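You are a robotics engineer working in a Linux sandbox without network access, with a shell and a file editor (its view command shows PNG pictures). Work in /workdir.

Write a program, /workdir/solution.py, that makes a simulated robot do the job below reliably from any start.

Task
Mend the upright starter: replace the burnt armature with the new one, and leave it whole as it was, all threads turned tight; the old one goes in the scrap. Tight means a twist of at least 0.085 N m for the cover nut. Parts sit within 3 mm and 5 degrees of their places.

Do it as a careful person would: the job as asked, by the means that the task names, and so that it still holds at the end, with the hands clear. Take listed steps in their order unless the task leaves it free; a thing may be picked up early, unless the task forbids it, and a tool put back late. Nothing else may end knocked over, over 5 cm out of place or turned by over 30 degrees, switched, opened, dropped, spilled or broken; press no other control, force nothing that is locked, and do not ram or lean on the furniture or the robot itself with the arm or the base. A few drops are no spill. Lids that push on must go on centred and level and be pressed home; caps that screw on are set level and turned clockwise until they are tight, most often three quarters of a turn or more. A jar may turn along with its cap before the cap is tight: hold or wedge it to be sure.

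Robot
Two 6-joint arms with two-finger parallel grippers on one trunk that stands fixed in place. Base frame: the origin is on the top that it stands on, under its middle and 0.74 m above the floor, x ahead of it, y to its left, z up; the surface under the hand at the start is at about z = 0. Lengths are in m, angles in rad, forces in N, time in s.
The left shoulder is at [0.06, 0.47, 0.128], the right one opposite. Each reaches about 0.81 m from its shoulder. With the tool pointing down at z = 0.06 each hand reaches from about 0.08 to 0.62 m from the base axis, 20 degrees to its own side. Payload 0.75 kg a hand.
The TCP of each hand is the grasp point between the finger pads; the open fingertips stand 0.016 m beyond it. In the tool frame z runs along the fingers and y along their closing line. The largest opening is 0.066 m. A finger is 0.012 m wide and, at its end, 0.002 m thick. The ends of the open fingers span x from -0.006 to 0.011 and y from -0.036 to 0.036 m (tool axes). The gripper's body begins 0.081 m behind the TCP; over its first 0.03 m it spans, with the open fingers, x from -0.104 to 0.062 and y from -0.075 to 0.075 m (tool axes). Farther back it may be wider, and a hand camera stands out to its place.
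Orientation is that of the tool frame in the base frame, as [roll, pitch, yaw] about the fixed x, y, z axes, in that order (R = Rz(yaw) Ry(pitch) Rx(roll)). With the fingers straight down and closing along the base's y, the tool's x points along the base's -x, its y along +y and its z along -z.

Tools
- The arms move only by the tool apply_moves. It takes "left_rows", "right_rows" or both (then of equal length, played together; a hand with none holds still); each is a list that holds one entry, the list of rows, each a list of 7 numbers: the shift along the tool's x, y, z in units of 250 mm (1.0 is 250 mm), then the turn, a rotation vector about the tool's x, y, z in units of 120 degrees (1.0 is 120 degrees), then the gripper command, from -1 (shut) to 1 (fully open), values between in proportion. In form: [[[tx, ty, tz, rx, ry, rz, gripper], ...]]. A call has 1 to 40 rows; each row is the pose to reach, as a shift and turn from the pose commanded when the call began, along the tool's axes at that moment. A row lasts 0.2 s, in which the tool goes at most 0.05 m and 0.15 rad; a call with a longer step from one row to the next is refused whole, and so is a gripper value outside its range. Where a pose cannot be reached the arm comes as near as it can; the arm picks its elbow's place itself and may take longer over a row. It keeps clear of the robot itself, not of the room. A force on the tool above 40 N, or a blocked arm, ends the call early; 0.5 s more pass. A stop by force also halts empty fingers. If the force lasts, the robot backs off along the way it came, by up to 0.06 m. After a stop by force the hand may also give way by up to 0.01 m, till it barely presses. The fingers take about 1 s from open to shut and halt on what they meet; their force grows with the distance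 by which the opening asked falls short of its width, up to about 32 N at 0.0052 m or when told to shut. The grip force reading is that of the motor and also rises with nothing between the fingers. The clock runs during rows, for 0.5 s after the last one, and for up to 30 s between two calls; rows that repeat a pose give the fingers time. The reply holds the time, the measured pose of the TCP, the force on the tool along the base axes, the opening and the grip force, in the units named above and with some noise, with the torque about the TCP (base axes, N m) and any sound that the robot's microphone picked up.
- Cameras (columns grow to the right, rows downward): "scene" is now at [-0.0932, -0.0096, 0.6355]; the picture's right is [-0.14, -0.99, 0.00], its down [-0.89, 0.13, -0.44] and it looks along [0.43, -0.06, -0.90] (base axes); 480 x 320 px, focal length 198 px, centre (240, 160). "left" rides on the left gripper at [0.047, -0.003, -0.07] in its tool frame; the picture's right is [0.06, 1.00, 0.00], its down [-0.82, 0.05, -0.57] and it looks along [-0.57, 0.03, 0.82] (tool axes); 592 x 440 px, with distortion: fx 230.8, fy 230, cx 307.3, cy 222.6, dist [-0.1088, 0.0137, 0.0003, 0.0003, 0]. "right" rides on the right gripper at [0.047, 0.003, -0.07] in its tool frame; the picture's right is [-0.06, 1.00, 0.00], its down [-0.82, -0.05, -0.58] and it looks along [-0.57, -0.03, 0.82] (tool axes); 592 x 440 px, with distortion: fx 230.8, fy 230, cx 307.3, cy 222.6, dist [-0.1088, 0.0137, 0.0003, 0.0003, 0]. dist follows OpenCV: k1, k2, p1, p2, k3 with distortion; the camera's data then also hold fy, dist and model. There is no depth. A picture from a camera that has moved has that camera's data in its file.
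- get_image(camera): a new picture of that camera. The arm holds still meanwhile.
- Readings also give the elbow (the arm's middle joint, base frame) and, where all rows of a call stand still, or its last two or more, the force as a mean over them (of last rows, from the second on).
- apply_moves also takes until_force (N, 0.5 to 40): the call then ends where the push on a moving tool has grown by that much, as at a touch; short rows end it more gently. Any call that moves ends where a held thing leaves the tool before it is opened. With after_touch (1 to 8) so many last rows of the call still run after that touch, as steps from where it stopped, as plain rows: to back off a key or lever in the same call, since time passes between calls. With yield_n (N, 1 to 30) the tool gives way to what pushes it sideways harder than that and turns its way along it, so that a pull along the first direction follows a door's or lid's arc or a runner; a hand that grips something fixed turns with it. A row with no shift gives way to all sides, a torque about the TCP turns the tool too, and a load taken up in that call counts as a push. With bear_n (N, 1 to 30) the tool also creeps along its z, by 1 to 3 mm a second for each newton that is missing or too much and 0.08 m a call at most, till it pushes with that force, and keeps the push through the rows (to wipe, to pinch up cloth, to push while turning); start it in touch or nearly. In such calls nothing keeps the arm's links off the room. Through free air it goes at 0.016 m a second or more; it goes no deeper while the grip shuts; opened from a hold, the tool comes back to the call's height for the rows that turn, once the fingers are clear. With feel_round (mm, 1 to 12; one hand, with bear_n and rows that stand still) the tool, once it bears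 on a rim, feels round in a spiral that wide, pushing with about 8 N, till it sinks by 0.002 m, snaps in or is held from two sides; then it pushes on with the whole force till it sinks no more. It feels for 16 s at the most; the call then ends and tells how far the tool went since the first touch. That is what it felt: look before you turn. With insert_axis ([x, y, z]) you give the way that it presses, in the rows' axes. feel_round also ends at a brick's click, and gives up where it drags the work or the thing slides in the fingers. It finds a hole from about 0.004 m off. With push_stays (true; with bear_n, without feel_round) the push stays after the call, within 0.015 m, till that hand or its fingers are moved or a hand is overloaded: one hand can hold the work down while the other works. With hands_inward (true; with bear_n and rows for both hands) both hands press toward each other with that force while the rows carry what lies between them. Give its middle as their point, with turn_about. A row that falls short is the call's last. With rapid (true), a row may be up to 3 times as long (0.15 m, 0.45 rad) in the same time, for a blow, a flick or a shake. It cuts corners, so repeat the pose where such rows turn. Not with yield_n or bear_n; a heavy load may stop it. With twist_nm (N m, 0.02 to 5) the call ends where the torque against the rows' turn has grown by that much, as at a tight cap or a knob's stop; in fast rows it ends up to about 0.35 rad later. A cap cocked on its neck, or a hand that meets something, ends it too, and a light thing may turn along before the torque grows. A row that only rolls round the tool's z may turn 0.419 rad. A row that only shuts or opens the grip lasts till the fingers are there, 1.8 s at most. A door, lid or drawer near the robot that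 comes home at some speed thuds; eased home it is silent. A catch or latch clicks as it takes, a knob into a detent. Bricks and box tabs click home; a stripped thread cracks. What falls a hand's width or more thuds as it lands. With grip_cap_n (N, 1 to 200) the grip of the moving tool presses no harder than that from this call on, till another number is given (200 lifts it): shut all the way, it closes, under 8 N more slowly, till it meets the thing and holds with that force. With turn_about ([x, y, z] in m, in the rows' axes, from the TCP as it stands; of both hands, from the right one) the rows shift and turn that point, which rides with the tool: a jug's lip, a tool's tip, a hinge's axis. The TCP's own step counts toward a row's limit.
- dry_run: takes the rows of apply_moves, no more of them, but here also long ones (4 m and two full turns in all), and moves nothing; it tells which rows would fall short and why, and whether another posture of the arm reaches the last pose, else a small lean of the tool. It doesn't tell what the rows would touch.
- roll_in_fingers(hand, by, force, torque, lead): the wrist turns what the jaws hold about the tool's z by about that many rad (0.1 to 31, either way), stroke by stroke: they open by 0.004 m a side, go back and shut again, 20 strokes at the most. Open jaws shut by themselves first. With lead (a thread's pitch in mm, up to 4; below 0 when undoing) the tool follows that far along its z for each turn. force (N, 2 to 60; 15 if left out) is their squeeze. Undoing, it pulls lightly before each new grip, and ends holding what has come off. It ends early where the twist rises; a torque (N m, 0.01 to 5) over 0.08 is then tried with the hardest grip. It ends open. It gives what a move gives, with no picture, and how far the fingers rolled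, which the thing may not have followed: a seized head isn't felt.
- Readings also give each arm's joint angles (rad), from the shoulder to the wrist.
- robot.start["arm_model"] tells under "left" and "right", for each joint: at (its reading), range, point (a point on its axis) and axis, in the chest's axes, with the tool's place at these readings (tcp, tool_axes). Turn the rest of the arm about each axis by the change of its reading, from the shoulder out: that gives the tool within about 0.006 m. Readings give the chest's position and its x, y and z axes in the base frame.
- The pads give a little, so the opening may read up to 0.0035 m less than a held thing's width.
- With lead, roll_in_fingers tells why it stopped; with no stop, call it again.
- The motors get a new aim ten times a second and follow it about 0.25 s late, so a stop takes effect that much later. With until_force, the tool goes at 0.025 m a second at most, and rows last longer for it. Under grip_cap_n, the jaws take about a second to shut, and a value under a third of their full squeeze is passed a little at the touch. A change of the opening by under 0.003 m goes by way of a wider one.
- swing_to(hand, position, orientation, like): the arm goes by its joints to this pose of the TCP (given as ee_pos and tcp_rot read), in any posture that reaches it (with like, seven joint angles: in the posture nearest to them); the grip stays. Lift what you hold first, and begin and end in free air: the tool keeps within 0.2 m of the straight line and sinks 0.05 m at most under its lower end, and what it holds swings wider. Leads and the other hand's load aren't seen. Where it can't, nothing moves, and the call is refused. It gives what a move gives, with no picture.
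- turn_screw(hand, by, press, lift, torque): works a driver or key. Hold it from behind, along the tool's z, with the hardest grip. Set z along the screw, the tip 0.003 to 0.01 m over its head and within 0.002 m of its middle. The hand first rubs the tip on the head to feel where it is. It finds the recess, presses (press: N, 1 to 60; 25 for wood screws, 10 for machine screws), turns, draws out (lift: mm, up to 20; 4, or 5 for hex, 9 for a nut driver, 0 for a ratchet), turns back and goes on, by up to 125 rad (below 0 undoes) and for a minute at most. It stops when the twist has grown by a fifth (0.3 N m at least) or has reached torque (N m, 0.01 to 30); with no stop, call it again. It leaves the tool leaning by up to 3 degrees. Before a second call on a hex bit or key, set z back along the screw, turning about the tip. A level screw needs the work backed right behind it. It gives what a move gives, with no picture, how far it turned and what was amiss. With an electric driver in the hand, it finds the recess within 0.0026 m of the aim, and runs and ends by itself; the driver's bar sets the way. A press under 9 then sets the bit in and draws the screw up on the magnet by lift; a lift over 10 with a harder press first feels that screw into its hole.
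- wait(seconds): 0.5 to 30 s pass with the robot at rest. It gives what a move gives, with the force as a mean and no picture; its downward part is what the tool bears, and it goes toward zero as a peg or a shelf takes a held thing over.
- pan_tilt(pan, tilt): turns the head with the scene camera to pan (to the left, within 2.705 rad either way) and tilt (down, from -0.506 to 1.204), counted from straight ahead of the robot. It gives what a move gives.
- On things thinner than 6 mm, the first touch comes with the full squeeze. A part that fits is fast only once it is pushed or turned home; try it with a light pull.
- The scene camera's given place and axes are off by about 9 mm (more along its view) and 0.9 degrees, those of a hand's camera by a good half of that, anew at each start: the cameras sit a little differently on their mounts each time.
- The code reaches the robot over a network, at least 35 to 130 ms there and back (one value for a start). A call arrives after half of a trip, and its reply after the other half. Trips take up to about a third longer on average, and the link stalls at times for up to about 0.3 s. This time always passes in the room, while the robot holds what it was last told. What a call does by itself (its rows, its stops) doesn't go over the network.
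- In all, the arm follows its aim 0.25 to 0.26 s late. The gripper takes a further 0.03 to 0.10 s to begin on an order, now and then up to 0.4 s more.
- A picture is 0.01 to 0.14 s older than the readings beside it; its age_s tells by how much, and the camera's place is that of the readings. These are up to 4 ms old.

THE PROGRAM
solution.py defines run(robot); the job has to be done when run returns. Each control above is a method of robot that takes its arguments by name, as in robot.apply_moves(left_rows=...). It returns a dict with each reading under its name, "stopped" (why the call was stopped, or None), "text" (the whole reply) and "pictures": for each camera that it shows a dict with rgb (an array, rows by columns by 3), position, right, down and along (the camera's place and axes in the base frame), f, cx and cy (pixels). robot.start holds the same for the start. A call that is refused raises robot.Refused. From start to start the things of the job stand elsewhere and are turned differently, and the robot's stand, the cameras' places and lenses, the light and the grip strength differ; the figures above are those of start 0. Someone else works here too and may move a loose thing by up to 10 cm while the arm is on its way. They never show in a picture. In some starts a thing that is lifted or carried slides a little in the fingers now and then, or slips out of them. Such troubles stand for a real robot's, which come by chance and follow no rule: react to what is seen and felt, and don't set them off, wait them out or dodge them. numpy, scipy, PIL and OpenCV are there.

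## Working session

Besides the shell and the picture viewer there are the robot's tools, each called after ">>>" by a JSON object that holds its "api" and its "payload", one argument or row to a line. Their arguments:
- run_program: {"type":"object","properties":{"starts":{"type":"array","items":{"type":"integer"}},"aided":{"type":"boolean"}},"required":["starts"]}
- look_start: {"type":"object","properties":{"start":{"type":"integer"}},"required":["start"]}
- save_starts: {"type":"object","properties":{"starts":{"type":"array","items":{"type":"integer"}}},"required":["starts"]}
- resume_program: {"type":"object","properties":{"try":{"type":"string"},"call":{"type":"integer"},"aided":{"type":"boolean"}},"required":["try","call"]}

Start 0 reads:
t: 0.0
left_ee_pos: [0.2997, 0.1885, 0.2848]
left_tcp_rot: [3.126, -0.012, 3.139]
left_ft_force: [-0.1, 0.9, 0.7]
left_torque: [0.02, 0.03, 0.01]
left_opening: 0.0661
left_finger_force: 0.1
left_joint angles: [0.866, 0.07, 0.0, 1.295, 0.0, 1.798, 0.86]
left_elbow: [0.1119, 0.4091, 0.423]
right_ee_pos: [0.2748, -0.088, 0.2835]
right_tcp_rot: [-3.123, -0.012, -3.133]
right_ft_force: [-0.8, -0.8, 0.7]
right_torque: [-0.04, 0.01, -0.05]
right_opening: 0.0661
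right_finger_force: 0.0
right_joint angles: [1.058, 0.346, 0.0, 0.909, 0.002, 1.909, 1.051]
right_elbow: [0.1371, -0.3331, 0.3902]
chest position: [-0.0, 0.0, 0.1279]
chest axes: [[1.0, 0.0004, 0.0], [-0.0004, 1.0, 0.0], [0.0, 0.0, 1.0]]
head pan, tilt: [-0.143, 1.119]
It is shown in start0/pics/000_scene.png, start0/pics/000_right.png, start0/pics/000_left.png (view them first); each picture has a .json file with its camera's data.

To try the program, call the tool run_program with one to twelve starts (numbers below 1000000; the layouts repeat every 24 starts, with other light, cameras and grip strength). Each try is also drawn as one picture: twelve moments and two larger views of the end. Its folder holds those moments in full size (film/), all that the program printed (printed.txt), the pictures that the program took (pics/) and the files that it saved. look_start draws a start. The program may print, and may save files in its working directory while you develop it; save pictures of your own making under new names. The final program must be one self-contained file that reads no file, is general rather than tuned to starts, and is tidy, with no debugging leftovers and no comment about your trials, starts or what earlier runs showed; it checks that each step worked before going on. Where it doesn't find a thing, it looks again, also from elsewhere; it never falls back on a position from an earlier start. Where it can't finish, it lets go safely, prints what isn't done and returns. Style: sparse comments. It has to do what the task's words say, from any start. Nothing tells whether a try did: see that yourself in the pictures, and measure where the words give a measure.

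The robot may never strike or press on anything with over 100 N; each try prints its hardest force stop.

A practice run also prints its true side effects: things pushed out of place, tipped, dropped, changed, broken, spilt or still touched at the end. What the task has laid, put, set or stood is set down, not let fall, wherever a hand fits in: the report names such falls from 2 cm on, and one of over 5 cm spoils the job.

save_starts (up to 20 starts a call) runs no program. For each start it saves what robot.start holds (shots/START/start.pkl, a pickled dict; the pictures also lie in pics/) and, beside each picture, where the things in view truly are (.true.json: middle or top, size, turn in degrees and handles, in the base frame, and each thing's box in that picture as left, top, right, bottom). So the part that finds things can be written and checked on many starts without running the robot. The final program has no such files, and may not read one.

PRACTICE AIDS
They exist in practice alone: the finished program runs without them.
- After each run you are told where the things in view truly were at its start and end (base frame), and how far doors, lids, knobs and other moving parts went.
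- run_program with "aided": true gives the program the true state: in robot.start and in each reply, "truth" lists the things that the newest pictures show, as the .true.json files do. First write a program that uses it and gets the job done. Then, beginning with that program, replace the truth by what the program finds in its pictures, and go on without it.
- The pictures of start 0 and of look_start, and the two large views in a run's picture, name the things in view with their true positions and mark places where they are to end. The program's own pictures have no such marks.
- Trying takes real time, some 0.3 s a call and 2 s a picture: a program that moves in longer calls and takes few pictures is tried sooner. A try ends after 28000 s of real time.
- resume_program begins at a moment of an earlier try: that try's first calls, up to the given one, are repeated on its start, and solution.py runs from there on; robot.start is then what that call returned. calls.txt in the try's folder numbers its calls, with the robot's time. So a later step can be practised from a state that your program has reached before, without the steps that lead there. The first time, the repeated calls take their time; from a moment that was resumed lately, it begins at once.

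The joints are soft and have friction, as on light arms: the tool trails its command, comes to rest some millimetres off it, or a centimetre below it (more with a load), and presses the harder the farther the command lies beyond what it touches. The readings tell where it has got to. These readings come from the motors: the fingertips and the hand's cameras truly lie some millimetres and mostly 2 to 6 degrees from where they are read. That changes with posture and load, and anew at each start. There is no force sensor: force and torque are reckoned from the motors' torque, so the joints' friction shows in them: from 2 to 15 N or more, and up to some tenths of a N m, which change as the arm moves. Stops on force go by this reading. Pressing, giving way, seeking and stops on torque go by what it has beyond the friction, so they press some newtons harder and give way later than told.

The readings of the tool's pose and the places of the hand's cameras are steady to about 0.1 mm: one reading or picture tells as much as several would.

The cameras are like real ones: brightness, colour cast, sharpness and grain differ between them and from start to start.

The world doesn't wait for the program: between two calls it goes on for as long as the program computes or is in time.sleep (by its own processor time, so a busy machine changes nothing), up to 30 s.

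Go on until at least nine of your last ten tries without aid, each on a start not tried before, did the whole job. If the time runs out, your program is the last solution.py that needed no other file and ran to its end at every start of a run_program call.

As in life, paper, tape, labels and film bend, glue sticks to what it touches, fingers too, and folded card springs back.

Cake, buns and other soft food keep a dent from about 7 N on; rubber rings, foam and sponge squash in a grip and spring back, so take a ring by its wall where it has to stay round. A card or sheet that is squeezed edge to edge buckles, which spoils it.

```bash
cd /workdir; ls -laR . | head -50; cat start0/pics/*.json; nproc; free -g; python3 -c "import cv2, scipy, numpy; print(cv2.__version__, scipy.__version__, numpy.__version__)"
```

```text
.:
total 16
drwxr-xr-x  4 agent agent 4096 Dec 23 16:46 .
drwxr-xr-x 22 root  root  4096 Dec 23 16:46 ..
drwxr-xr-x  2 agent agent 4096 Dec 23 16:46 pics
drwxr-xr-x  3 agent agent 4096 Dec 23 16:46 start0

./pics:
total 8
drwxr-xr-x 2 agent agent 4096 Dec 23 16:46 .
drwxr-xr-x 4 agent agent 4096 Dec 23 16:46 ..

./start0:
total 12
drwxr-xr-x 3 agent agent 4096 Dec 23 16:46 .
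drwxr-xr-x 4 agent agent 4096 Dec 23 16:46 ..
drwxr-xr-x 2 agent agent 4096 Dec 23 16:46 pics

./start0/pics:
total 992
drwxr-xr-x 2 agent agent   4096 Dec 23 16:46 .
drwxr-xr-x 3 agent agent   4096 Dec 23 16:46 ..
-rw-r--r-- 1 agent agent    274 Jan  1  1970 000_left.json
-rw-r--r-- 1 agent agent 348121 Jan  1  1970 000_left.png
-rw-r--r-- 1 agent agent    278 Jan  1  1970 000_right.json
-rw-r--r-- 1 agent agent 374471 Jan  1  1970 000_right.png
-rw-r--r-- 1 agent agent    200 Jan  1  1970 000_scene.json
-rw-r--r-- 1 agent agent 266925 Jan  1  1970 000_scene.png
{"position": [0.254, 0.1852, 0.3561], "right": [-0.0567, 0.9983, 0.0162], "down": [0.8229, 0.0374, 0.567], "along": [0.5654, 0.0454, -0.8236], "f": 230.8, "cx": 307.3, "cy": 222.6, "fy": 230.0, "dist": [-0.1088, 0.0137, 0.0003, 0.0003, 0], "model": "radial", "age_s": 0.035}{"position": [0.2281, -0.084, 0.3536], "right": [0.0516, 0.9985, -0.0196], "down": [0.8225, -0.0314, 0.5679], "along": [0.5665, -0.0454, -0.8229], "f": 230.8, "cx": 307.3, "cy": 222.6, "fy": 230.0, "dist": [-0.1088, 0.0137, 0.0003, 0.0003, 0], "model": "radial", "age_s": 0.041}{"position": [-0.0932, -0.0096, 0.6355], "right": [-0.1415, -0.9899, 0.0], "down": [-0.8904, 0.1273, -0.437], "along": [0.4326, -0.0618, -0.8994], "f": 198.4, "cx": 240.0, "cy": 160.0, "age_s": 0.029}2
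               total        used        free      shared  buff/cache   available
Mem:               3           0           3           0           0           3
Swap:              0           0           0
4.12.0 1.16.1 2.3.5
```

View /workdir/start0/pics/000_scene.png

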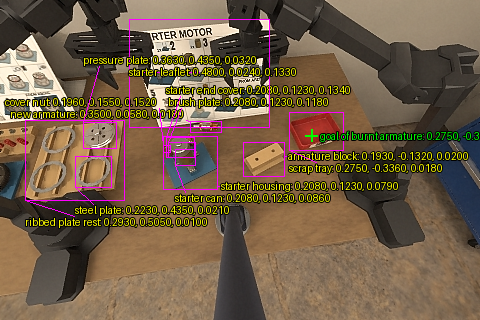

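View /workdir/start0/pics/000_right.png

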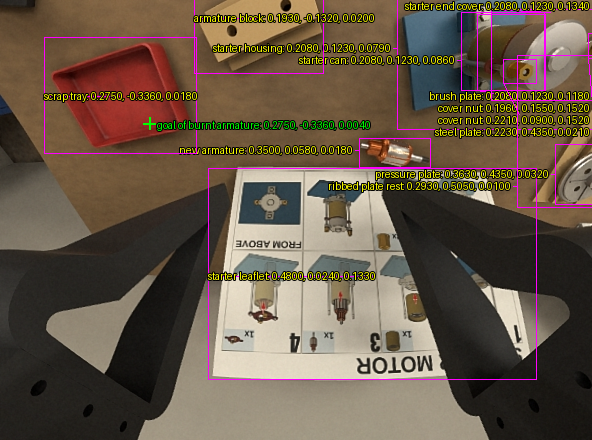

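View /workdir/start0/pics/000_left.png

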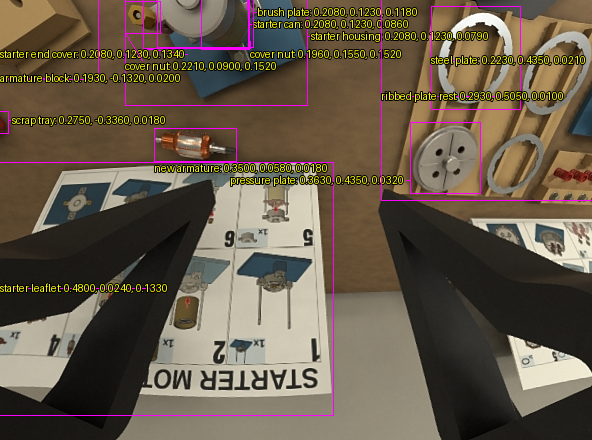

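>>> {"api": "save_starts", "payload": {
  "starts": [0,1,2,3,4,5,6,7,8,9,10,11]
}}

```text
shots/0: start.pkl, pics/000_scene.true.json, pics/000_right.true.json, pics/000_left.true.json
shots/1: start.pkl, pics/000_scene.true.json, pics/000_right.true.json, pics/000_left.true.json
shots/2: start.pkl, pics/000_scene.true.json, pics/000_right.true.json, pics/000_left.true.json
shots/3: start.pkl, pics/000_scene.true.json, pics/000_right.true.json, pics/000_left.true.json
shots/4: start.pkl, pics/000_scene.true.json, pics/000_right.true.json, pics/000_left.true.json
shots/5: start.pkl, pics/000_scene.true.json, pics/000_right.true.json, pics/000_left.true.json
shots/6: start.pkl, pics/000_scene.true.json, pics/000_right.true.json, pics/000_left.true.json
shots/7: start.pkl, pics/000_scene.true.json, pics/000_right.true.json, pics/000_left.true.json
shots/8: start.pkl, pics/000_scene.true.json, pics/000_right.true.json, pics/000_left.true.json
shots/9: start.pkl, pics/000_scene.true.json, pics/000_right.true.json, pics/000_left.true.json
shots/10: start.pkl, pics/000_scene.true.json, pics/000_right.true.json, pics/000_left.true.json
shots/11: start.pkl, pics/000_scene.true.json, pics/000_right.true.json, pics/000_left.true.json
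```

```bash
cd /workdir; ls -R shots/0; cat shots/0/pics/000_scene.true.json; echo; python3 -c "
import pickle
s=pickle.load(open('shots/0/start.pkl','rb'))
for k,v in s.items():
    if k=='pictures':
        for c,p in v.items(): print(c,{a:(b if a!='rgb' else b.shape) for a,b in p.items()})
    else: print(k,':',v)
"
```

```text
shots/0:
pics
start.pkl

shots/0/pics:
000_left.json
000_left.png
000_left.true.json
000_right.json
000_right.png
000_right.true.json
000_scene.json
000_scene.png
000_scene.true.json
{"time_s": 0.0, "things": [{"name": "starter housing", "centre": [0.208, 0.123, 0.079], "size": [0.15, 0.116, 0.157], "yaw": -69.0, "tilt": 0, "foot_top_z": [0.0, 0.157], "box": [163, 136, 217, 189]}, {"name": "starter can", "centre": [0.208, 0.123, 0.086], "size": [0.052, 0.052, 0.056], "yaw": -69.0, "tilt": 0, "foot_top_z": [0.058, 0.114], "box": [175, 149, 195, 165]}, {"name": "new armature", "centre": [0.35, 0.058, 0.018], "size": [0.037, 0.037, 0.114], "yaw": 170.0, "tilt": 90, "foot_top_z": [-0.007, 0.043], "box": [190, 121, 221, 132]}, {"name": "brush plate", "centre": [0.208, 0.123, 0.118], "size": [0.084, 0.052, 0.016], "yaw": -69.0, "tilt": 0, "foot_top_z": [0.11, 0.126], "box": [168, 142, 195, 157]}, {"name": "starter end cover", "centre": [0.208, 0.123, 0.134], "size": [0.084, 0.052, 0.034], "yaw": -69.0, "tilt": 0, "foot_top_z": [0.117, 0.151], "box": [166, 137, 194, 157]}, {"name": "cover nut", "centre": [0.196, 0.155, 0.152], "size": [0.014, 0.014, 0.014], "yaw": -69.0, "tilt": 0, "foot_top_z": [0.145, 0.159], "box": [163, 145, 170, 152]}, {"name": "cover nut", "centre": [0.221, 0.09, 0.152], "size": [0.014, 0.014, 0.014], "yaw": -69.0, "tilt": 0, "foot_top_z": [0.145, 0.159]}, {"name": "scrap", "top": [0.275, -0.336, 0.004], "size": [0.154, 0.104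], "yaw": -81.0}, {"name": "armature block", "centre": [0.193, -0.132, 0.02], "size": [0.124, 0.072, 0.04], "yaw": -69.0, "tilt": 0, "foot_top_z": [0.0, 0.04], "box": [243, 142, 284, 176]}, {"name": "starter leaflet", "centre": [0.48, 0.024, 0.133], "size": [0.42, 0.193, 0.265], "yaw": -89.0, "tilt": 0, "foot_top_z": [0.0, 0.265], "box": [129, 19, 269, 127]}, {"name": "pressure plate", "centre": [0.363, 0.435, 0.032], "size": [0.109, 0.109, 0.023], "yaw": -80.0, "tilt": 0, "foot_top_z": [0.02, 0.043], "box": [83, 122, 116, 148]}, {"name": "steel plate", "centre": [0.223, 0.435, 0.021], "size": [0.109, 0.109, 0.002], "yaw": -94.0, "tilt": 0, "foot_top_z": [0.02, 0.022], "box": [75, 156, 111, 187]}, {"name": "scrap tray", "centre": [0.275, -0.336, 0.018], "size": [0.16, 0.11, 0.035], "yaw": -81.0, "tilt": 0, "foot_top_z": [0.0, 0.035], "box": [289, 112, 343, 150]}, {"name": "ribbed plate rest", "centre": [0.293, 0.505, 0.01], "size": [0.276, 0.276, 0.02], "yaw": -90.0, "tilt": 0, "foot_top_z": [0.0, 0.02], "box": [25, 120, 124, 200]}]}
stopped : None
text : t: 0.0
left_ee_pos: [0.2997, 0.1885, 0.2848]
left_tcp_rot: [3.126, -0.012, 3.139]
left_ft_force: [-0.1, 0.9, 0.7]
left_torque: [0.02, 0.03, 0.01]
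left_opening: 0.0661
left_finger_force: 0.1
left_joint angles: [0.866, 0.07, 0.0, 1.295, 0.0, 1.798, 0.86]
left_elbow: [0.1119, 0.4091, 0.423]
right_ee_pos: [0.2748, -0.088, 0.2835]
right_tcp_rot: [-3.123, -0.012, -3.133]
right_ft_force: [-0.8, -0.8, 0.7]
right_torque: [-0.04, 0.01, -0.05]
right_opening: 0.0661
right_finger_force: 0.0
right_joint angles: [1.058, 0.346, 0.0, 0.909, 0.002, 1.909, 1.051]
right_elbow: [0.1371, -0.3331, 0.3902]
chest position: [-0.0, 0.0, 0.1279]
chest axes: [[1.0, 0.0004, 0.0], [-0.0004, 1.0, 0.0], [0.0, 0.0, 1.0]]
head pan, tilt: [-0.143, 1.119]
t : 0.0
left_ee_pos : [0.2997, 0.1885, 0.2848]
left_tcp_rot : [3.126, -0.012, 3.139]
left_ft_force : [-0.1, 0.9, 0.7]
left_torque : [0.02, 0.03, 0.01]
left_opening : 0.0661
left_finger_force : 0.1
left_joint angles : [0.866, 0.07, 0.0, 1.295, 0.0, 1.798, 0.86]
left_elbow : [0.1119, 0.4091, 0.423]
right_ee_pos : [0.2748, -0.088, 0.2835]
right_tcp_rot : [-3.123, -0.012, -3.133]
right_ft_force : [-0.8, -0.8, 0.7]
right_torque : [-0.04, 0.01, -0.05]
right_opening : 0.0661
right_finger_force : 0.0
right_joint angles : [1.058, 0.346, 0.0, 0.909, 0.002, 1.909, 1.051]
right_elbow : [0.1371, -0.3331, 0.3902]
chest position : [-0.0, 0.0, 0.1279]
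chest axes : [[1.0, 0.0004, 0.0], [-0.0004, 1.0, 0.0], [0.0, 0.0, 1.0]]
head pan, tilt : [-0.143, 1.119]
scene {'position': array([-0.0932, -0.0096,  0.6355]), 'right': array([-0.1415, -0.9899,  0.    ]), 'down': array([-0.8904,  0.1273, -0.437 ]), 'along': array([ 0.4326, -0.0618, -0.8994]), 'f': 198.4, 'cx': 240.0, 'cy': 160.0, 'age_s': 0.029, 'rgb': (320, 480, 3)}
right {'position': array([ 0.2281, -0.084 ,  0.3536]), 'right': array([ 0.0516,  0.9985, -0.0196]), 'down': array([ 0.8225, -0.0314,  0.5679]), 'along': array([ 0.5665, -0.0454, -0.8229]), 'f': 230.8, 'cx': 307.3, 'cy': 222.6, 'fy': 230.0, 'dist': array([-0.1088,  0.0137,  0.0003,  0.0003,  0.    ]), 'model': 'radial', 'age_s': 0.041, 'rgb': (440, 592, 3)}
left {'position': array([0.254 , 0.1852, 0.3561]), 'right': array([-0.0567,  0.9983,  0.0162]), 'down': array([0.8229, 0.0374, 0.567 ]), 'along': array([ 0.5654,  0.0454, -0.8236]), 'f': 230.8, 'cx': 307.3, 'cy': 222.6, 'fy': 230.0, 'dist': array([-0.1088,  0.0137,  0.0003,  0.0003,  0.    ]), 'model': 'radial', 'age_s': 0.035, 'rgb': (440, 592, 3)}
arm_model : {'left': {'at': [0.86533, 0.07034, 0.0, 1.29469, -0.00017, 1.79699, 0.86097], 'range': [[-3.05433, 3.05433], [-1.81514, 1.22173], [0.0, 0.0], [0.03491, 3.10669], [-3.05433, 3.05433], [-1.8326, 2.19911], [-3.05433, 3.05433]], 'point': [[0.06, 0.47, -0.048], [0.06, 0.47, 0.0], [0.06, 0.47, 0.0], [0.1122, 0.4087, 0.2951], [0.2391, 0.2597, 0.336], [0.3026, 0.1852, 0.3564], [0.3012, 0.1868, 0.2517]], 'axis': [[0.0, 0.0, -1.0], [0.7613, 0.6484, 0.0], [0.0, 0.0, 0.0], [0.7613, 0.6484, 0.0], [-0.6347, 0.7452, -0.2044], [0.7613, 0.6484, 0.0001], [0.0131, -0.0155, 0.9998]], 'slides': [False, False, False, False, False, False, False], 'tcp': [0.3001, 0.1883, 0.1567], 'tool_axes': [[-0.9999, 0.0034, 0.0123], [0.0036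, 0.9999, 0.0155], [-0.0123, 0.0155, -0.9998]]}, 'right': {'at': [1.05819, 0.3454, 0.0, 0.90914, 0.00122, 1.90974, 1.04982], 'range': [[-3.05433, 3.05433], [-1.81514, 1.22173], [0.0, 0.0], [0.03491, 3.10669], [-3.05433, 3.05433], [-1.8326, 2.19911], [-3.05433, 3.05433]], 'point': [[0.06, -0.47, -0.048], [0.06, -0.47, 0.0], [0.06, -0.47, 0.0], [0.1373, -0.3326, 0.2622], [0.2305, -0.167, 0.3244], [0.2771, -0.0842, 0.3554], [0.2759, -0.0862, 0.2507]], 'axis': [[0.0, 0.0, 1.0], [-0.8715, 0.4905, 0.0], [0.0, 0.0, 0.0], [-0.8715, 0.4905, 0.0], [0.4661, 0.8283, 0.311], [-0.8716, 0.4901, 0.0011], [-0.0121, -0.0192, -0.9997]], 'slides': [False, False, False, False, False, False, False], 'tcp': [0.2748, -0.088, 0.1558], 'tool_axes': [[-0.9999, -0.0078, 0.0114], [-0.008, 0.9998, -0.0191], [-0.0113, -0.0192, -0.9998]]}}
```

>>> {"api": "save_starts", "payload": {
  "starts": [12,13,14,15,16,17,18,19,20,21,22,23]
}}

```text
shots/12: start.pkl, pics/000_scene.true.json, pics/000_right.true.json, pics/000_left.true.json
shots/13: start.pkl, pics/000_scene.true.json, pics/000_right.true.json, pics/000_left.true.json
shots/14: start.pkl, pics/000_scene.true.json, pics/000_right.true.json, pics/000_left.true.json
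shots/15: start.pkl, pics/000_scene.true.json, pics/000_right.true.json, pics/000_left.true.json
shots/16: start.pkl, pics/000_scene.true.json, pics/000_right.true.json, pics/000_left.true.json
shots/17: start.pkl, pics/000_scene.true.json, pics/000_right.true.json, pics/000_left.true.json
shots/18: start.pkl, pics/000_scene.true.json, pics/000_right.true.json, pics/000_left.true.json
shots/19: start.pkl, pics/000_scene.true.json, pics/000_right.true.json, pics/000_left.true.json
shots/20: start.pkl, pics/000_scene.true.json, pics/000_right.true.json, pics/000_left.true.json
shots/21: start.pkl, pics/000_scene.true.json, pics/000_right.true.json, pics/000_left.true.json
shots/22: start.pkl, pics/000_scene.true.json, pics/000_right.true.json, pics/000_left.true.json
shots/23: start.pkl, pics/000_scene.true.json, pics/000_right.true.json, pics/000_left.true.json
```

```bash
cd /workdir; mkdir -p tools tmp; cat > tools/lay.py <<'E'
import json,glob,pickle
for s in range(24):
    T={}
    for c in ['scene','left','right']:
        for t in json.load(open(f'shots/{s}/pics/000_{c}.true.json'))['things']:
            T.setdefault(t['name'],[])
            key=(t.get('centre',t.get('top')),t['yaw'],t['size'],t.get('tilt'))
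            if key not in T[t['name']]: T[t['name']].append(key)
    st=pickle.load(open(f'shots/{s}/start.pkl','rb'))
    print('==',s,st['left_ee_pos'],st['right_ee_pos'],st['head pan, tilt'],st['chest position'], st['pictures']['scene']['position'])
    for n,v in T.items():
        if n in('starter housing','new armature','armature block','scrap tray','starter leaflet'): print('   ',n,v)
    print('    others:',[(n,v[0][0][:2]) for n,v in T.items() if n not in ('starter housing','new armature','armature block','scrap tray','starter leaflet','starter can','brush plate','starter end cover','cover nut','scrap')])
E
python3 tools/lay.py
```

```text
== 0 [0.2997, 0.1885, 0.2848] [0.2748, -0.088, 0.2835] [-0.143, 1.119] [-0.0, 0.0, 0.1279] [-0.0932 -0.0096  0.6355]
    starter housing [([0.208, 0.123, 0.079], -69.0, [0.15, 0.116, 0.157], 0)]
    new armature [([0.35, 0.058, 0.018], 170.0, [0.037, 0.037, 0.114], 90)]
    armature block [([0.193, -0.132, 0.02], -69.0, [0.124, 0.072, 0.04], 0)]
    starter leaflet [([0.48, 0.024, 0.133], -89.0, [0.42, 0.193, 0.265], 0)]
    scrap tray [([0.275, -0.336, 0.018], -81.0, [0.16, 0.11, 0.035], 0)]
    others: [('pressure plate', [0.363, 0.435]), ('steel plate', [0.223, 0.435]), ('ribbed plate rest', [0.293, 0.505])]
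== 1 [0.3961, 0.4701, 0.277] [0.2994, -0.1878, 0.2853] [-0.506, 1.014] [0.0001, -0.0001, 0.128] [-0.0939 -0.0367  0.643 ]
    starter housing [([0.34, -0.01, 0.079], -75.0, [0.15, 0.116, 0.157], 0)]
    new armature [([0.137, -0.053, 0.018], 46.0, [0.037, 0.037, 0.114], 90)]
    armature block [([0.22, -0.192, 0.02], -107.0, [0.124, 0.072, 0.04], 0)]
    scrap tray [([0.246, -0.384, 0.018], -78.0, [0.16, 0.11, 0.035], 0)]
    others: [('steel plate', [0.413, 0.525]), ('pressure plate', [0.413, 0.385]), ('ribbed plate rest', [0.343, 0.455]), ('spring and bolt board', [0.432, 0.71])]
== 2 [0.2746, 0.0901, 0.2842] [0.2903, -0.2033, 0.321] [-0.166, 1.077] [0.0001, 0.0, 0.128] [-0.0901 -0.0118  0.6381]
    starter housing [([0.313, 0.008, 0.079], -101.0, [0.15, 0.116, 0.157], 0)]
    new armature [([0.144, -0.057, 0.018], 138.0, [0.037, 0.037, 0.114], 90)]
    armature block [([0.331, -0.171, 0.02], -79.0, [0.124, 0.072, 0.04], 0)]
    scrap tray [([0.139, -0.241, 0.018], -79.0, [0.16, 0.11, 0.035], 0)]
    starter leaflet [([0.573, -0.004, 0.133], -78.0, [0.42, 0.193, 0.265], 0)]
    others: [('steel plate', [0.273, 0.385]), ('pressure plate', [0.413, 0.385])]
== 3 [0.2848, 0.0506, 0.2836] [0.298, -0.1906, 0.2849] [-0.571, 0.93] [-0.0002, 0.0, 0.1279] [-0.0914 -0.0441  0.6495]
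    starter housing [([0.334, 0.027, 0.079], -90.0, [0.15, 0.116, 0.157], 0)]
    new armature [([0.124, -0.129, 0.018], 168.0, [0.037, 0.037, 0.114], 90)]
    armature block [([0.34, -0.139, 0.02], -90.0, [0.124, 0.072, 0.04], 0)]
    scrap tray [([0.207, -0.302, 0.018], -110.0, [0.16, 0.11, 0.035], 0)]
    starter leaflet [([0.592, -0.116, 0.133], -102.0, [0.42, 0.193, 0.265], 0)]
    others: [('steel plate', [0.273, 0.385]), ('pressure plate', [0.413, 0.385])]
== 4 [0.2862, 0.0421, 0.2831] [0.3171, -0.2733, 0.2857] [-0.152, 0.913] [0.0, 0.0003, 0.128] [-0.0783 -0.0125  0.6509]
    starter housing [([0.331, -0.016, 0.079], -89.0, [0.15, 0.116, 0.157], 0)]
    new armature [([0.212, -0.016, 0.018], 159.0, [0.037, 0.037, 0.114], 90)]
    scrap tray [([0.373, -0.351, 0.018], -73.0, [0.16, 0.11, 0.035], 0)]
    armature block [([0.184, -0.183, 0.02], -79.0, [0.124, 0.072, 0.04], 0)]
    starter leaflet [([0.621, 0.001, 0.133], -89.0, [0.42, 0.193, 0.265], 0)]
    others: [('steel plate', [0.273, 0.385]), ('pressure plate', [0.413, 0.385])]
== 5 [0.3961, 0.4715, 0.2784] [0.3788, -0.4276, 0.2853] [-0.14, 1.201] [0.0, 0.0, 0.1281] [-0.1001 -0.0084  0.6302]
    starter housing [([0.2, 0.008, 0.079], -91.0, [0.15, 0.116, 0.157], 0)]
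    new armature [([0.07, -0.127, 0.018], 109.0, [0.037, 0.037, 0.114], 90)]
    scrap tray [([0.28, -0.367, 0.018], -66.0, [0.16, 0.11, 0.035], 0)]
    armature block [([0.226, -0.16, 0.02], -95.0, [0.124, 0.072, 0.04], 0)]
    others: [('steel plate', [0.363, 0.475]), ('pressure plate', [0.363, 0.335]), ('ribbed plate rest', [0.293, 0.405]), ('clutch leaflet', [0.579, 0.66]), ('spring and bolt board', [0.382, 0.66]), ('clutch basket', [0.228, 0.66])]
== 6 [0.2761, 0.0838, 0.2843] [0.3114, -0.1663, 0.2846] [-0.398, 1.1] [-0.0001, 0.0002, 0.1279] [-0.0965 -0.0268  0.6367]
    starter housing [([0.348, 0.058, 0.079], -113.0, [0.15, 0.116, 0.157], 0)]
    new armature [([0.436, -0.093, 0.018], 154.0, [0.037, 0.037, 0.114], 90)]
    armature block [([0.238, -0.171, 0.02], -81.0, [0.124, 0.072, 0.04], 0)]
    starter leaflet [([0.56, -0.133, 0.133], -87.0, [0.42, 0.193, 0.265], 0)]
    scrap tray [([0.274, -0.356, 0.018], -120.0, [0.16, 0.11, 0.035], 0)]
    others: [('steel plate', [0.273, 0.385]), ('pressure plate', [0.413, 0.385])]
== 7 [0.2738, 0.0932, 0.2838] [0.3172, -0.1548, 0.285] [-0.468, 0.988] [0.0, -0.0002, 0.1279] [-0.0908 -0.0349  0.6449]
    starter housing [([0.345, -0.008, 0.079], -79.0, [0.15, 0.116, 0.157], 0)]
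    new armature [([0.169, 0.087, 0.018], -149.0, [0.037, 0.037, 0.114], 90)]
    armature block [([0.217, -0.112, 0.02], -94.0, [0.124, 0.072, 0.04], 0)]
    scrap tray [([0.35, -0.311, 0.018], -121.0, [0.16, 0.11, 0.035], 0)]
    starter leaflet [([0.598, 0.047, 0.133], -97.0, [0.42, 0.193, 0.265], 0)]
    others: [('steel plate', [0.273, 0.385]), ('pressure plate', [0.413, 0.385])]
== 8 [0.2955, 0.1959, 0.2849] [0.2675, -0.1071, 0.2842] [-0.23, 1.068] [-0.0, -0.0001, 0.1279] [-0.0905 -0.0164  0.639 ]
    starter housing [([0.218, 0.111, 0.079], -132.0, [0.15, 0.116, 0.157], 0)]
    new armature [([0.222, -0.056, 0.018], 88.0, [0.037, 0.037, 0.114], 90)]
    armature block [([0.38, -0.095, 0.02], -102.0, [0.124, 0.072, 0.04], 0)]
    scrap tray [([0.296, -0.318, 0.018], -112.0, [0.16, 0.11, 0.035], 0)]
    starter leaflet [([0.602, -0.006, 0.133], -100.0, [0.42, 0.193, 0.265], 0)]
    others: [('steel plate', [0.273, 0.385]), ('pressure plate', [0.413, 0.385]), ('ribbed plate rest', [0.343, 0.455])]
== 9 [0.2809, 0.0681, 0.2831] [0.2899, -0.2023, 0.2856] [-0.318, 1.187] [0.0002, -0.0, 0.1279] [-0.1013 -0.0193  0.6312]
    starter housing [([0.187, 0.029, 0.079], -61.0, [0.15, 0.116, 0.157], 0)]
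    new armature [([0.365, 0.074, 0.018], -66.0, [0.037, 0.037, 0.114], 90)]
    armature block [([0.173, -0.174, 0.02], -80.0, [0.124, 0.072, 0.04], 0)]
    scrap tray [([0.244, -0.4, 0.018], -88.0, [0.16, 0.11, 0.035], 0)]
    starter leaflet [([0.579, -0.057, 0.133], -78.0, [0.42, 0.193, 0.265], 0)]
    others: [('steel plate', [0.273, 0.385]), ('pressure plate', [0.413, 0.385])]
== 10 [0.2842, 0.0528, 0.2831] [0.2916, -0.2009, 0.3124] [-0.15, 1.192] [0.0001, 0.0, 0.128] [-0.0995 -0.0092  0.6307]
    starter housing [([0.197, 0.046, 0.079], -62.0, [0.15, 0.116, 0.157], 0)]
    new armature [([0.347, -0.092, 0.018], 5.0, [0.037, 0.037, 0.114], 90)]
    starter leaflet [([0.493, -0.054, 0.133], -89.0, [0.42, 0.193, 0.265], 0)]
    armature block [([0.22, -0.142, 0.02], -88.0, [0.124, 0.072, 0.04], 0)]
    scrap tray [([0.229, -0.356, 0.018], -71.0, [0.16, 0.11, 0.035], 0)]
    others: []
== 11 [0.267, 0.1114, 0.2844] [0.2664, -0.1102, 0.2844] [-0.152, 1.054] [0.0001, -0.0001, 0.128] [-0.0882 -0.0111  0.64  ]
    starter housing [([0.319, 0.06, 0.079], -91.0, [0.15, 0.116, 0.157], 0)]
    new armature [([0.149, -0.003, 0.018], -76.0, [0.037, 0.037, 0.114], 90)]
    armature block [([0.304, -0.189, 0.02], -104.0, [0.124, 0.072, 0.04], 0)]
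    scrap tray [([0.143, -0.264, 0.018], -83.0, [0.16, 0.11, 0.035], 0)]
    starter leaflet [([0.556, 0.089, 0.133], -89.0, [0.42, 0.193, 0.265], 0)]
    others: [('steel plate', [0.273, 0.385]), ('pressure plate', [0.413, 0.385]), ('ribbed plate rest', [0.343, 0.455])]
== 12 [0.3208, 0.15, 0.2842] [0.2718, -0.0959, 0.284] [-0.157, 1.11] [0.0001, -0.0002, 0.1279] [-0.0927 -0.0106  0.636 ]
    starter housing [([0.215, 0.09, 0.079], -100.0, [0.15, 0.116, 0.157], 0)]
    new armature [([0.353, -0.032, 0.018], 29.0, [0.037, 0.037, 0.114], 90)]
    armature block [([0.195, -0.136, 0.02], -65.0, [0.124, 0.072, 0.04], 0)]
    scrap tray [([0.223, -0.332, 0.018], -79.0, [0.16, 0.11, 0.035], 0)]
    starter leaflet [([0.592, -0.063, 0.133], -79.0, [0.42, 0.193, 0.265], 0)]
    others: [('steel plate', [0.273, 0.435]), ('pressure plate', [0.413, 0.435])]
== 13 [0.3204, 0.1504, 0.2842] [0.2713, -0.0978, 0.2835] [-0.426, 0.819] [-0.0002, -0.0001, 0.1282] [-0.0794 -0.0365  0.659 ]
    starter housing [([0.344, 0.095, 0.079], -85.0, [0.15, 0.116, 0.157], 0)]
    new armature [([0.361, -0.039, 0.018], 165.0, [0.037, 0.037, 0.114], 90)]
    armature block [([0.321, -0.156, 0.02], -113.0, [0.124, 0.072, 0.04], 0)]
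    starter leaflet [([0.577, 0.05, 0.133], -99.0, [0.42, 0.193, 0.265], 0)]
    scrap tray [([0.302, -0.337, 0.018], -79.0, [0.16, 0.11, 0.035], 0)]
    others: [('steel plate', [0.273, 0.385]), ('pressure plate', [0.413, 0.385]), ('ribbed plate rest', [0.343, 0.455])]
== 14 [0.286, 0.0415, 0.2834] [0.3061, -0.1773, 0.2848] [-0.278, 0.944] [-0.0002, 0.0, 0.1281] [-0.0825 -0.022   0.6484]
    starter housing [([0.227, 0.045, 0.079], -48.0, [0.15, 0.116, 0.157], 0)]
    new armature [([0.389, -0.171, 0.018], 178.0, [0.037, 0.037, 0.114], 90)]
    armature block [([0.248, -0.156, 0.02], -73.0, [0.124, 0.072, 0.04], 0)]
    starter leaflet [([0.573, 0.077, 0.133], -87.0, [0.42, 0.193, 0.265], 0)]
    scrap tray [([0.36, -0.378, 0.018], -115.0, [0.16, 0.11, 0.035], 0)]
    others: [('steel plate', [0.273, 0.385]), ('pressure plate', [0.413, 0.385])]
== 15 [0.3232, 0.1428, 0.2842] [0.3964, -0.4717, 0.2759] [-0.374, 1.107] [0.0001, 0.0002, 0.128] [-0.0963 -0.025   0.6364]
    starter housing [([0.322, 0.08, 0.079], -135.0, [0.15, 0.116, 0.157], 0)]
    new armature [([0.111, 0.075, 0.018], -127.0, [0.037, 0.037, 0.114], 90)]
    starter leaflet [([0.569, 0.05, 0.133], -91.0, [0.42, 0.193, 0.265], 0)]
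    scrap tray [([0.19, -0.332, 0.018], -69.0, [0.16, 0.11, 0.035], 0)]
    armature block [([0.217, -0.106, 0.02], -87.0, [0.124, 0.072, 0.04], 0)]
    others: [('pressure plate', [0.363, 0.435]), ('steel plate', [0.223, 0.435])]
== 16 [0.2783, 0.0772, 0.2836] [0.3016, -0.1853, 0.3151] [-0.354, 1.112] [0.0001, 0.0001, 0.1279] [-0.0963 -0.0235  0.6358]
    starter housing [([0.189, 0.048, 0.079], -86.0, [0.15, 0.116, 0.157], 0)]
    new armature [([0.372, -0.09, 0.018], -172.0, [0.037, 0.037, 0.114], 90)]
    armature block [([0.221, -0.193, 0.02], -94.0, [0.124, 0.072, 0.04], 0)]
    scrap tray [([0.275, -0.366, 0.018], -82.0, [0.16, 0.11, 0.035], 0)]
    starter leaflet [([0.585, 0.021, 0.133], -95.0, [0.42, 0.193, 0.265], 0)]
    others: [('steel plate', [0.273, 0.385]), ('pressure plate', [0.413, 0.385])]
== 17 [0.3959, 0.4716, 0.2788] [0.3093, -0.2819, 0.2859] [-0.417, 1.059] [0.0001, 0.0003, 0.128] [-0.094  -0.0292  0.6396]
    starter housing [([0.301, 0.003, 0.079], -115.0, [0.15, 0.116, 0.157], 0)]
    new armature [([0.396, -0.156, 0.018], 149.0, [0.037, 0.037, 0.114], 90)]
    armature block [([0.285, -0.175, 0.02], -108.0, [0.124, 0.072, 0.04], 0)]
    scrap tray [([0.386, -0.37, 0.018], -94.0, [0.16, 0.11, 0.035], 0)]
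    others: [('steel plate', [0.413, 0.525]), ('pressure plate', [0.413, 0.385]), ('ribbed plate rest', [0.343, 0.455]), ('spring and bolt board', [0.432, 0.71])]
== 18 [0.267, 0.1136, 0.3158] [0.2626, -0.1198, 0.3199] [-0.232, 0.993] [0.0001, -0.0001, 0.1279] [-0.0849 -0.0178  0.6446]
    starter housing [([0.376, 0.069, 0.079], -133.0, [0.15, 0.116, 0.157], 0)]
    new armature [([0.215, -0.084, 0.018], 14.0, [0.037, 0.037, 0.114], 90)]
    armature block [([0.33, -0.23, 0.02], -107.0, [0.124, 0.072, 0.04], 0)]
    scrap tray [([0.165, -0.272, 0.018], -105.0, [0.16, 0.11, 0.035], 0)]
    starter leaflet [([0.608, 0.033, 0.133], -87.0, [0.42, 0.193, 0.265], 0)]
    others: [('steel plate', [0.273, 0.335]), ('pressure plate', [0.413, 0.335]), ('ribbed plate rest', [0.343, 0.405])]
== 19 [0.2657, 0.1144, 0.2845] [0.271, -0.0989, 0.2843] [-0.108, 1.127] [0.0001, -0.0, 0.128] [-0.0937 -0.0072  0.6349]
    starter housing [([0.159, 0.103, 0.079], -118.0, [0.15, 0.116, 0.157], 0)]
    new armature [([0.191, -0.07, 0.018], 173.0, [0.037, 0.037, 0.114], 90)]
    armature block [([0.298, -0.149, 0.02], -88.0, [0.124, 0.072, 0.04], 0)]
    starter leaflet [([0.496, -0.076, 0.133], -103.0, [0.42, 0.193, 0.265], 0)]
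    scrap tray [([0.262, -0.358, 0.018], -84.0, [0.16, 0.11, 0.035], 0)]
    others: [('steel plate', [0.273, 0.385]), ('pressure plate', [0.413, 0.385])]
== 20 [0.3208, 0.1498, 0.2842] [0.2802, -0.07, 0.284] [-0.236, 1.1] [-0.0, -0.0001, 0.1279] [-0.0929 -0.0161  0.6368]
    starter housing [([0.266, 0.113, 0.079], -169.0, [0.15, 0.116, 0.157], 0)]
    new armature [([0.311, -0.093, 0.018], -28.0, [0.037, 0.037, 0.114], 90)]
    armature block [([0.231, -0.093, 0.02], -124.0, [0.124, 0.072, 0.04], 0)]
    starter leaflet [([0.551, 0.038, 0.133], -99.0, [0.42, 0.193, 0.265], 0)]
    scrap tray [([0.287, -0.336, 0.018], -87.0, [0.16, 0.11, 0.035], 0)]
    others: [('pressure plate', [0.363, 0.435]), ('steel plate', [0.223, 0.435])]
== 21 [0.3107, 0.1696, 0.2851] [0.2712, -0.0983, 0.2842] [-0.099, 0.972] [0.0, 0.0, 0.128] [-0.0818 -0.0078  0.6462]
    starter housing [([0.369, 0.105, 0.079], -134.0, [0.15, 0.116, 0.157], 0)]
    new armature [([0.117, -0.125, 0.018], -137.0, [0.037, 0.037, 0.114], 90)]
    armature block [([0.272, -0.114, 0.02], -96.0, [0.124, 0.072, 0.04], 0)]
    starter leaflet [([0.599, 0.07, 0.133], -94.0, [0.42, 0.193, 0.265], 0)]
    scrap tray [([0.299, -0.353, 0.018], -71.0, [0.16, 0.11, 0.035], 0)]
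    others: [('steel plate', [0.273, 0.435]), ('pressure plate', [0.413, 0.435]), ('ribbed plate rest', [0.343, 0.505])]
== 22 [0.318, 0.1558, 0.2847] [0.2733, -0.0941, 0.2843] [-0.045, 1.091] [0.0001, 0.0002, 0.1281] [-0.0904 -0.0032  0.6373]
    starter housing [([0.194, 0.12, 0.079], -158.0, [0.15, 0.116, 0.157], 0)]
    new armature [([0.344, -0.028, 0.018], -167.0, [0.037, 0.037, 0.114], 90)]
    armature block [([0.237, -0.077, 0.02], -62.0, [0.124, 0.072, 0.04], 0)]
    starter leaflet [([0.534, 0.024, 0.133], -88.0, [0.42, 0.193, 0.265], 0)]
    scrap tray [([0.279, -0.325, 0.018], -94.0, [0.16, 0.11, 0.035], 0)]
    others: [('pressure plate', [0.363, 0.435]), ('steel plate', [0.223, 0.435]), ('ribbed plate rest', [0.293, 0.505])]
== 23 [0.306, 0.1782, 0.2848] [0.2717, -0.0946, 0.2836] [-0.017, 0.997] [0.0001, -0.0001, 0.128] [-0.0832 -0.0014  0.6442]
    starter housing [([0.269, 0.114, 0.079], -108.0, [0.15, 0.116, 0.157], 0)]
    new armature [([0.118, -0.044, 0.018], 53.0, [0.037, 0.037, 0.114], 90)]
    armature block [([0.33, -0.064, 0.02], -93.0, [0.124, 0.072, 0.04], 0)]
    starter leaflet [([0.562, 0.083, 0.133], -89.0, [0.42, 0.193, 0.265], 0)]
    scrap tray [([0.36, -0.294, 0.018], -86.0, [0.16, 0.11, 0.035], 0)]
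    others: [('steel plate', [0.273, 0.385]), ('pressure plate', [0.413, 0.385]), ('ribbed plate rest', [0.343, 0.455])]
```

```bash
cd /workdir; python3 -c "
from PIL import Image
for k in range(2):
  W=Image.new('RGB',(480*4,320*3))
  for s in range(12):
    W.paste(Image.open(f'shots/{s+12*k}/pics/000_scene.png'),((s%4)*480,(s//4)*320))
  W.save(f'tmp/scenes{k}.png')
"
```

```text
(no output)
```

View /workdir/tmp/scenes0.png

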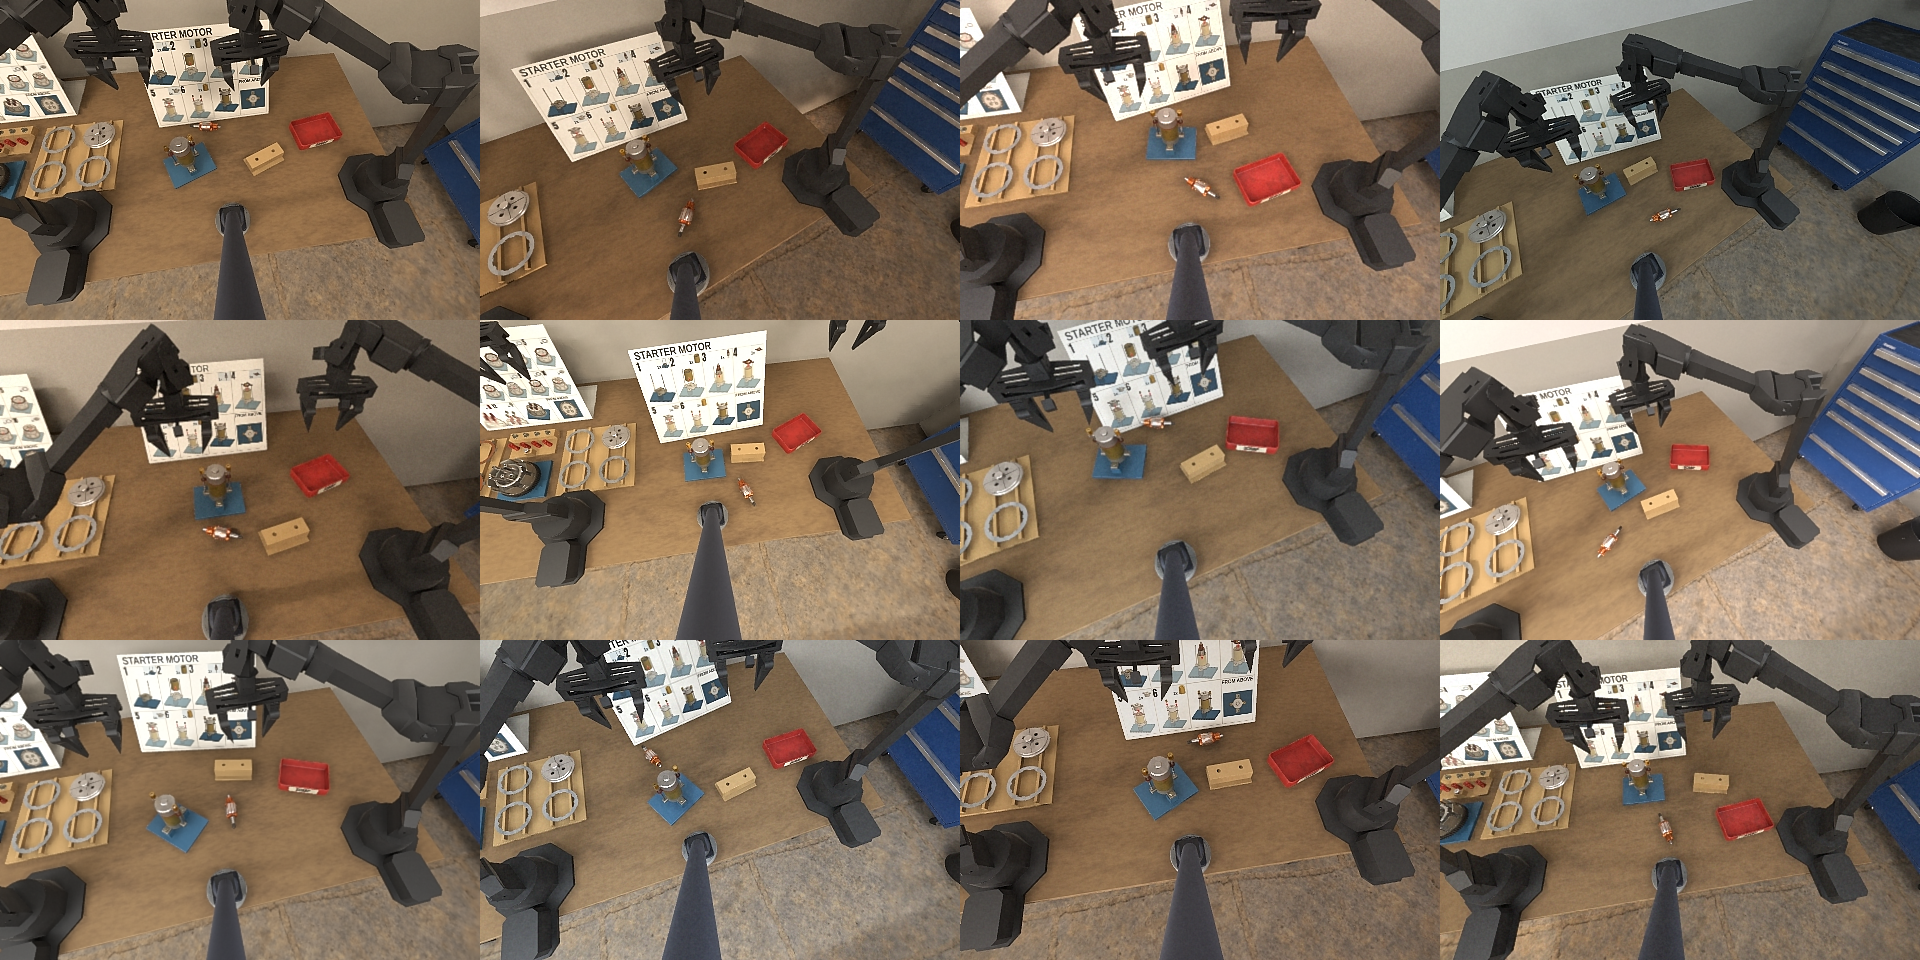

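```bash
cd /workdir; python3 -c "
from PIL import Image
W=Image.new('RGB',(592*3,440*3))
L=[(0,'right'),(2,'left'),(3,'left'),(4,'left'),(6,'left'),(11,'left'),(13,'left'),(18,'left'),(21,'left')]
for i,(s,c) in enumerate(L):
    W.paste(Image.open(f'shots/{s}/pics/000_{c}.png'),((i%3)*592,(i//3)*440))
W.save(f'tmp/a.png')
"
```

```text
(no output)
```

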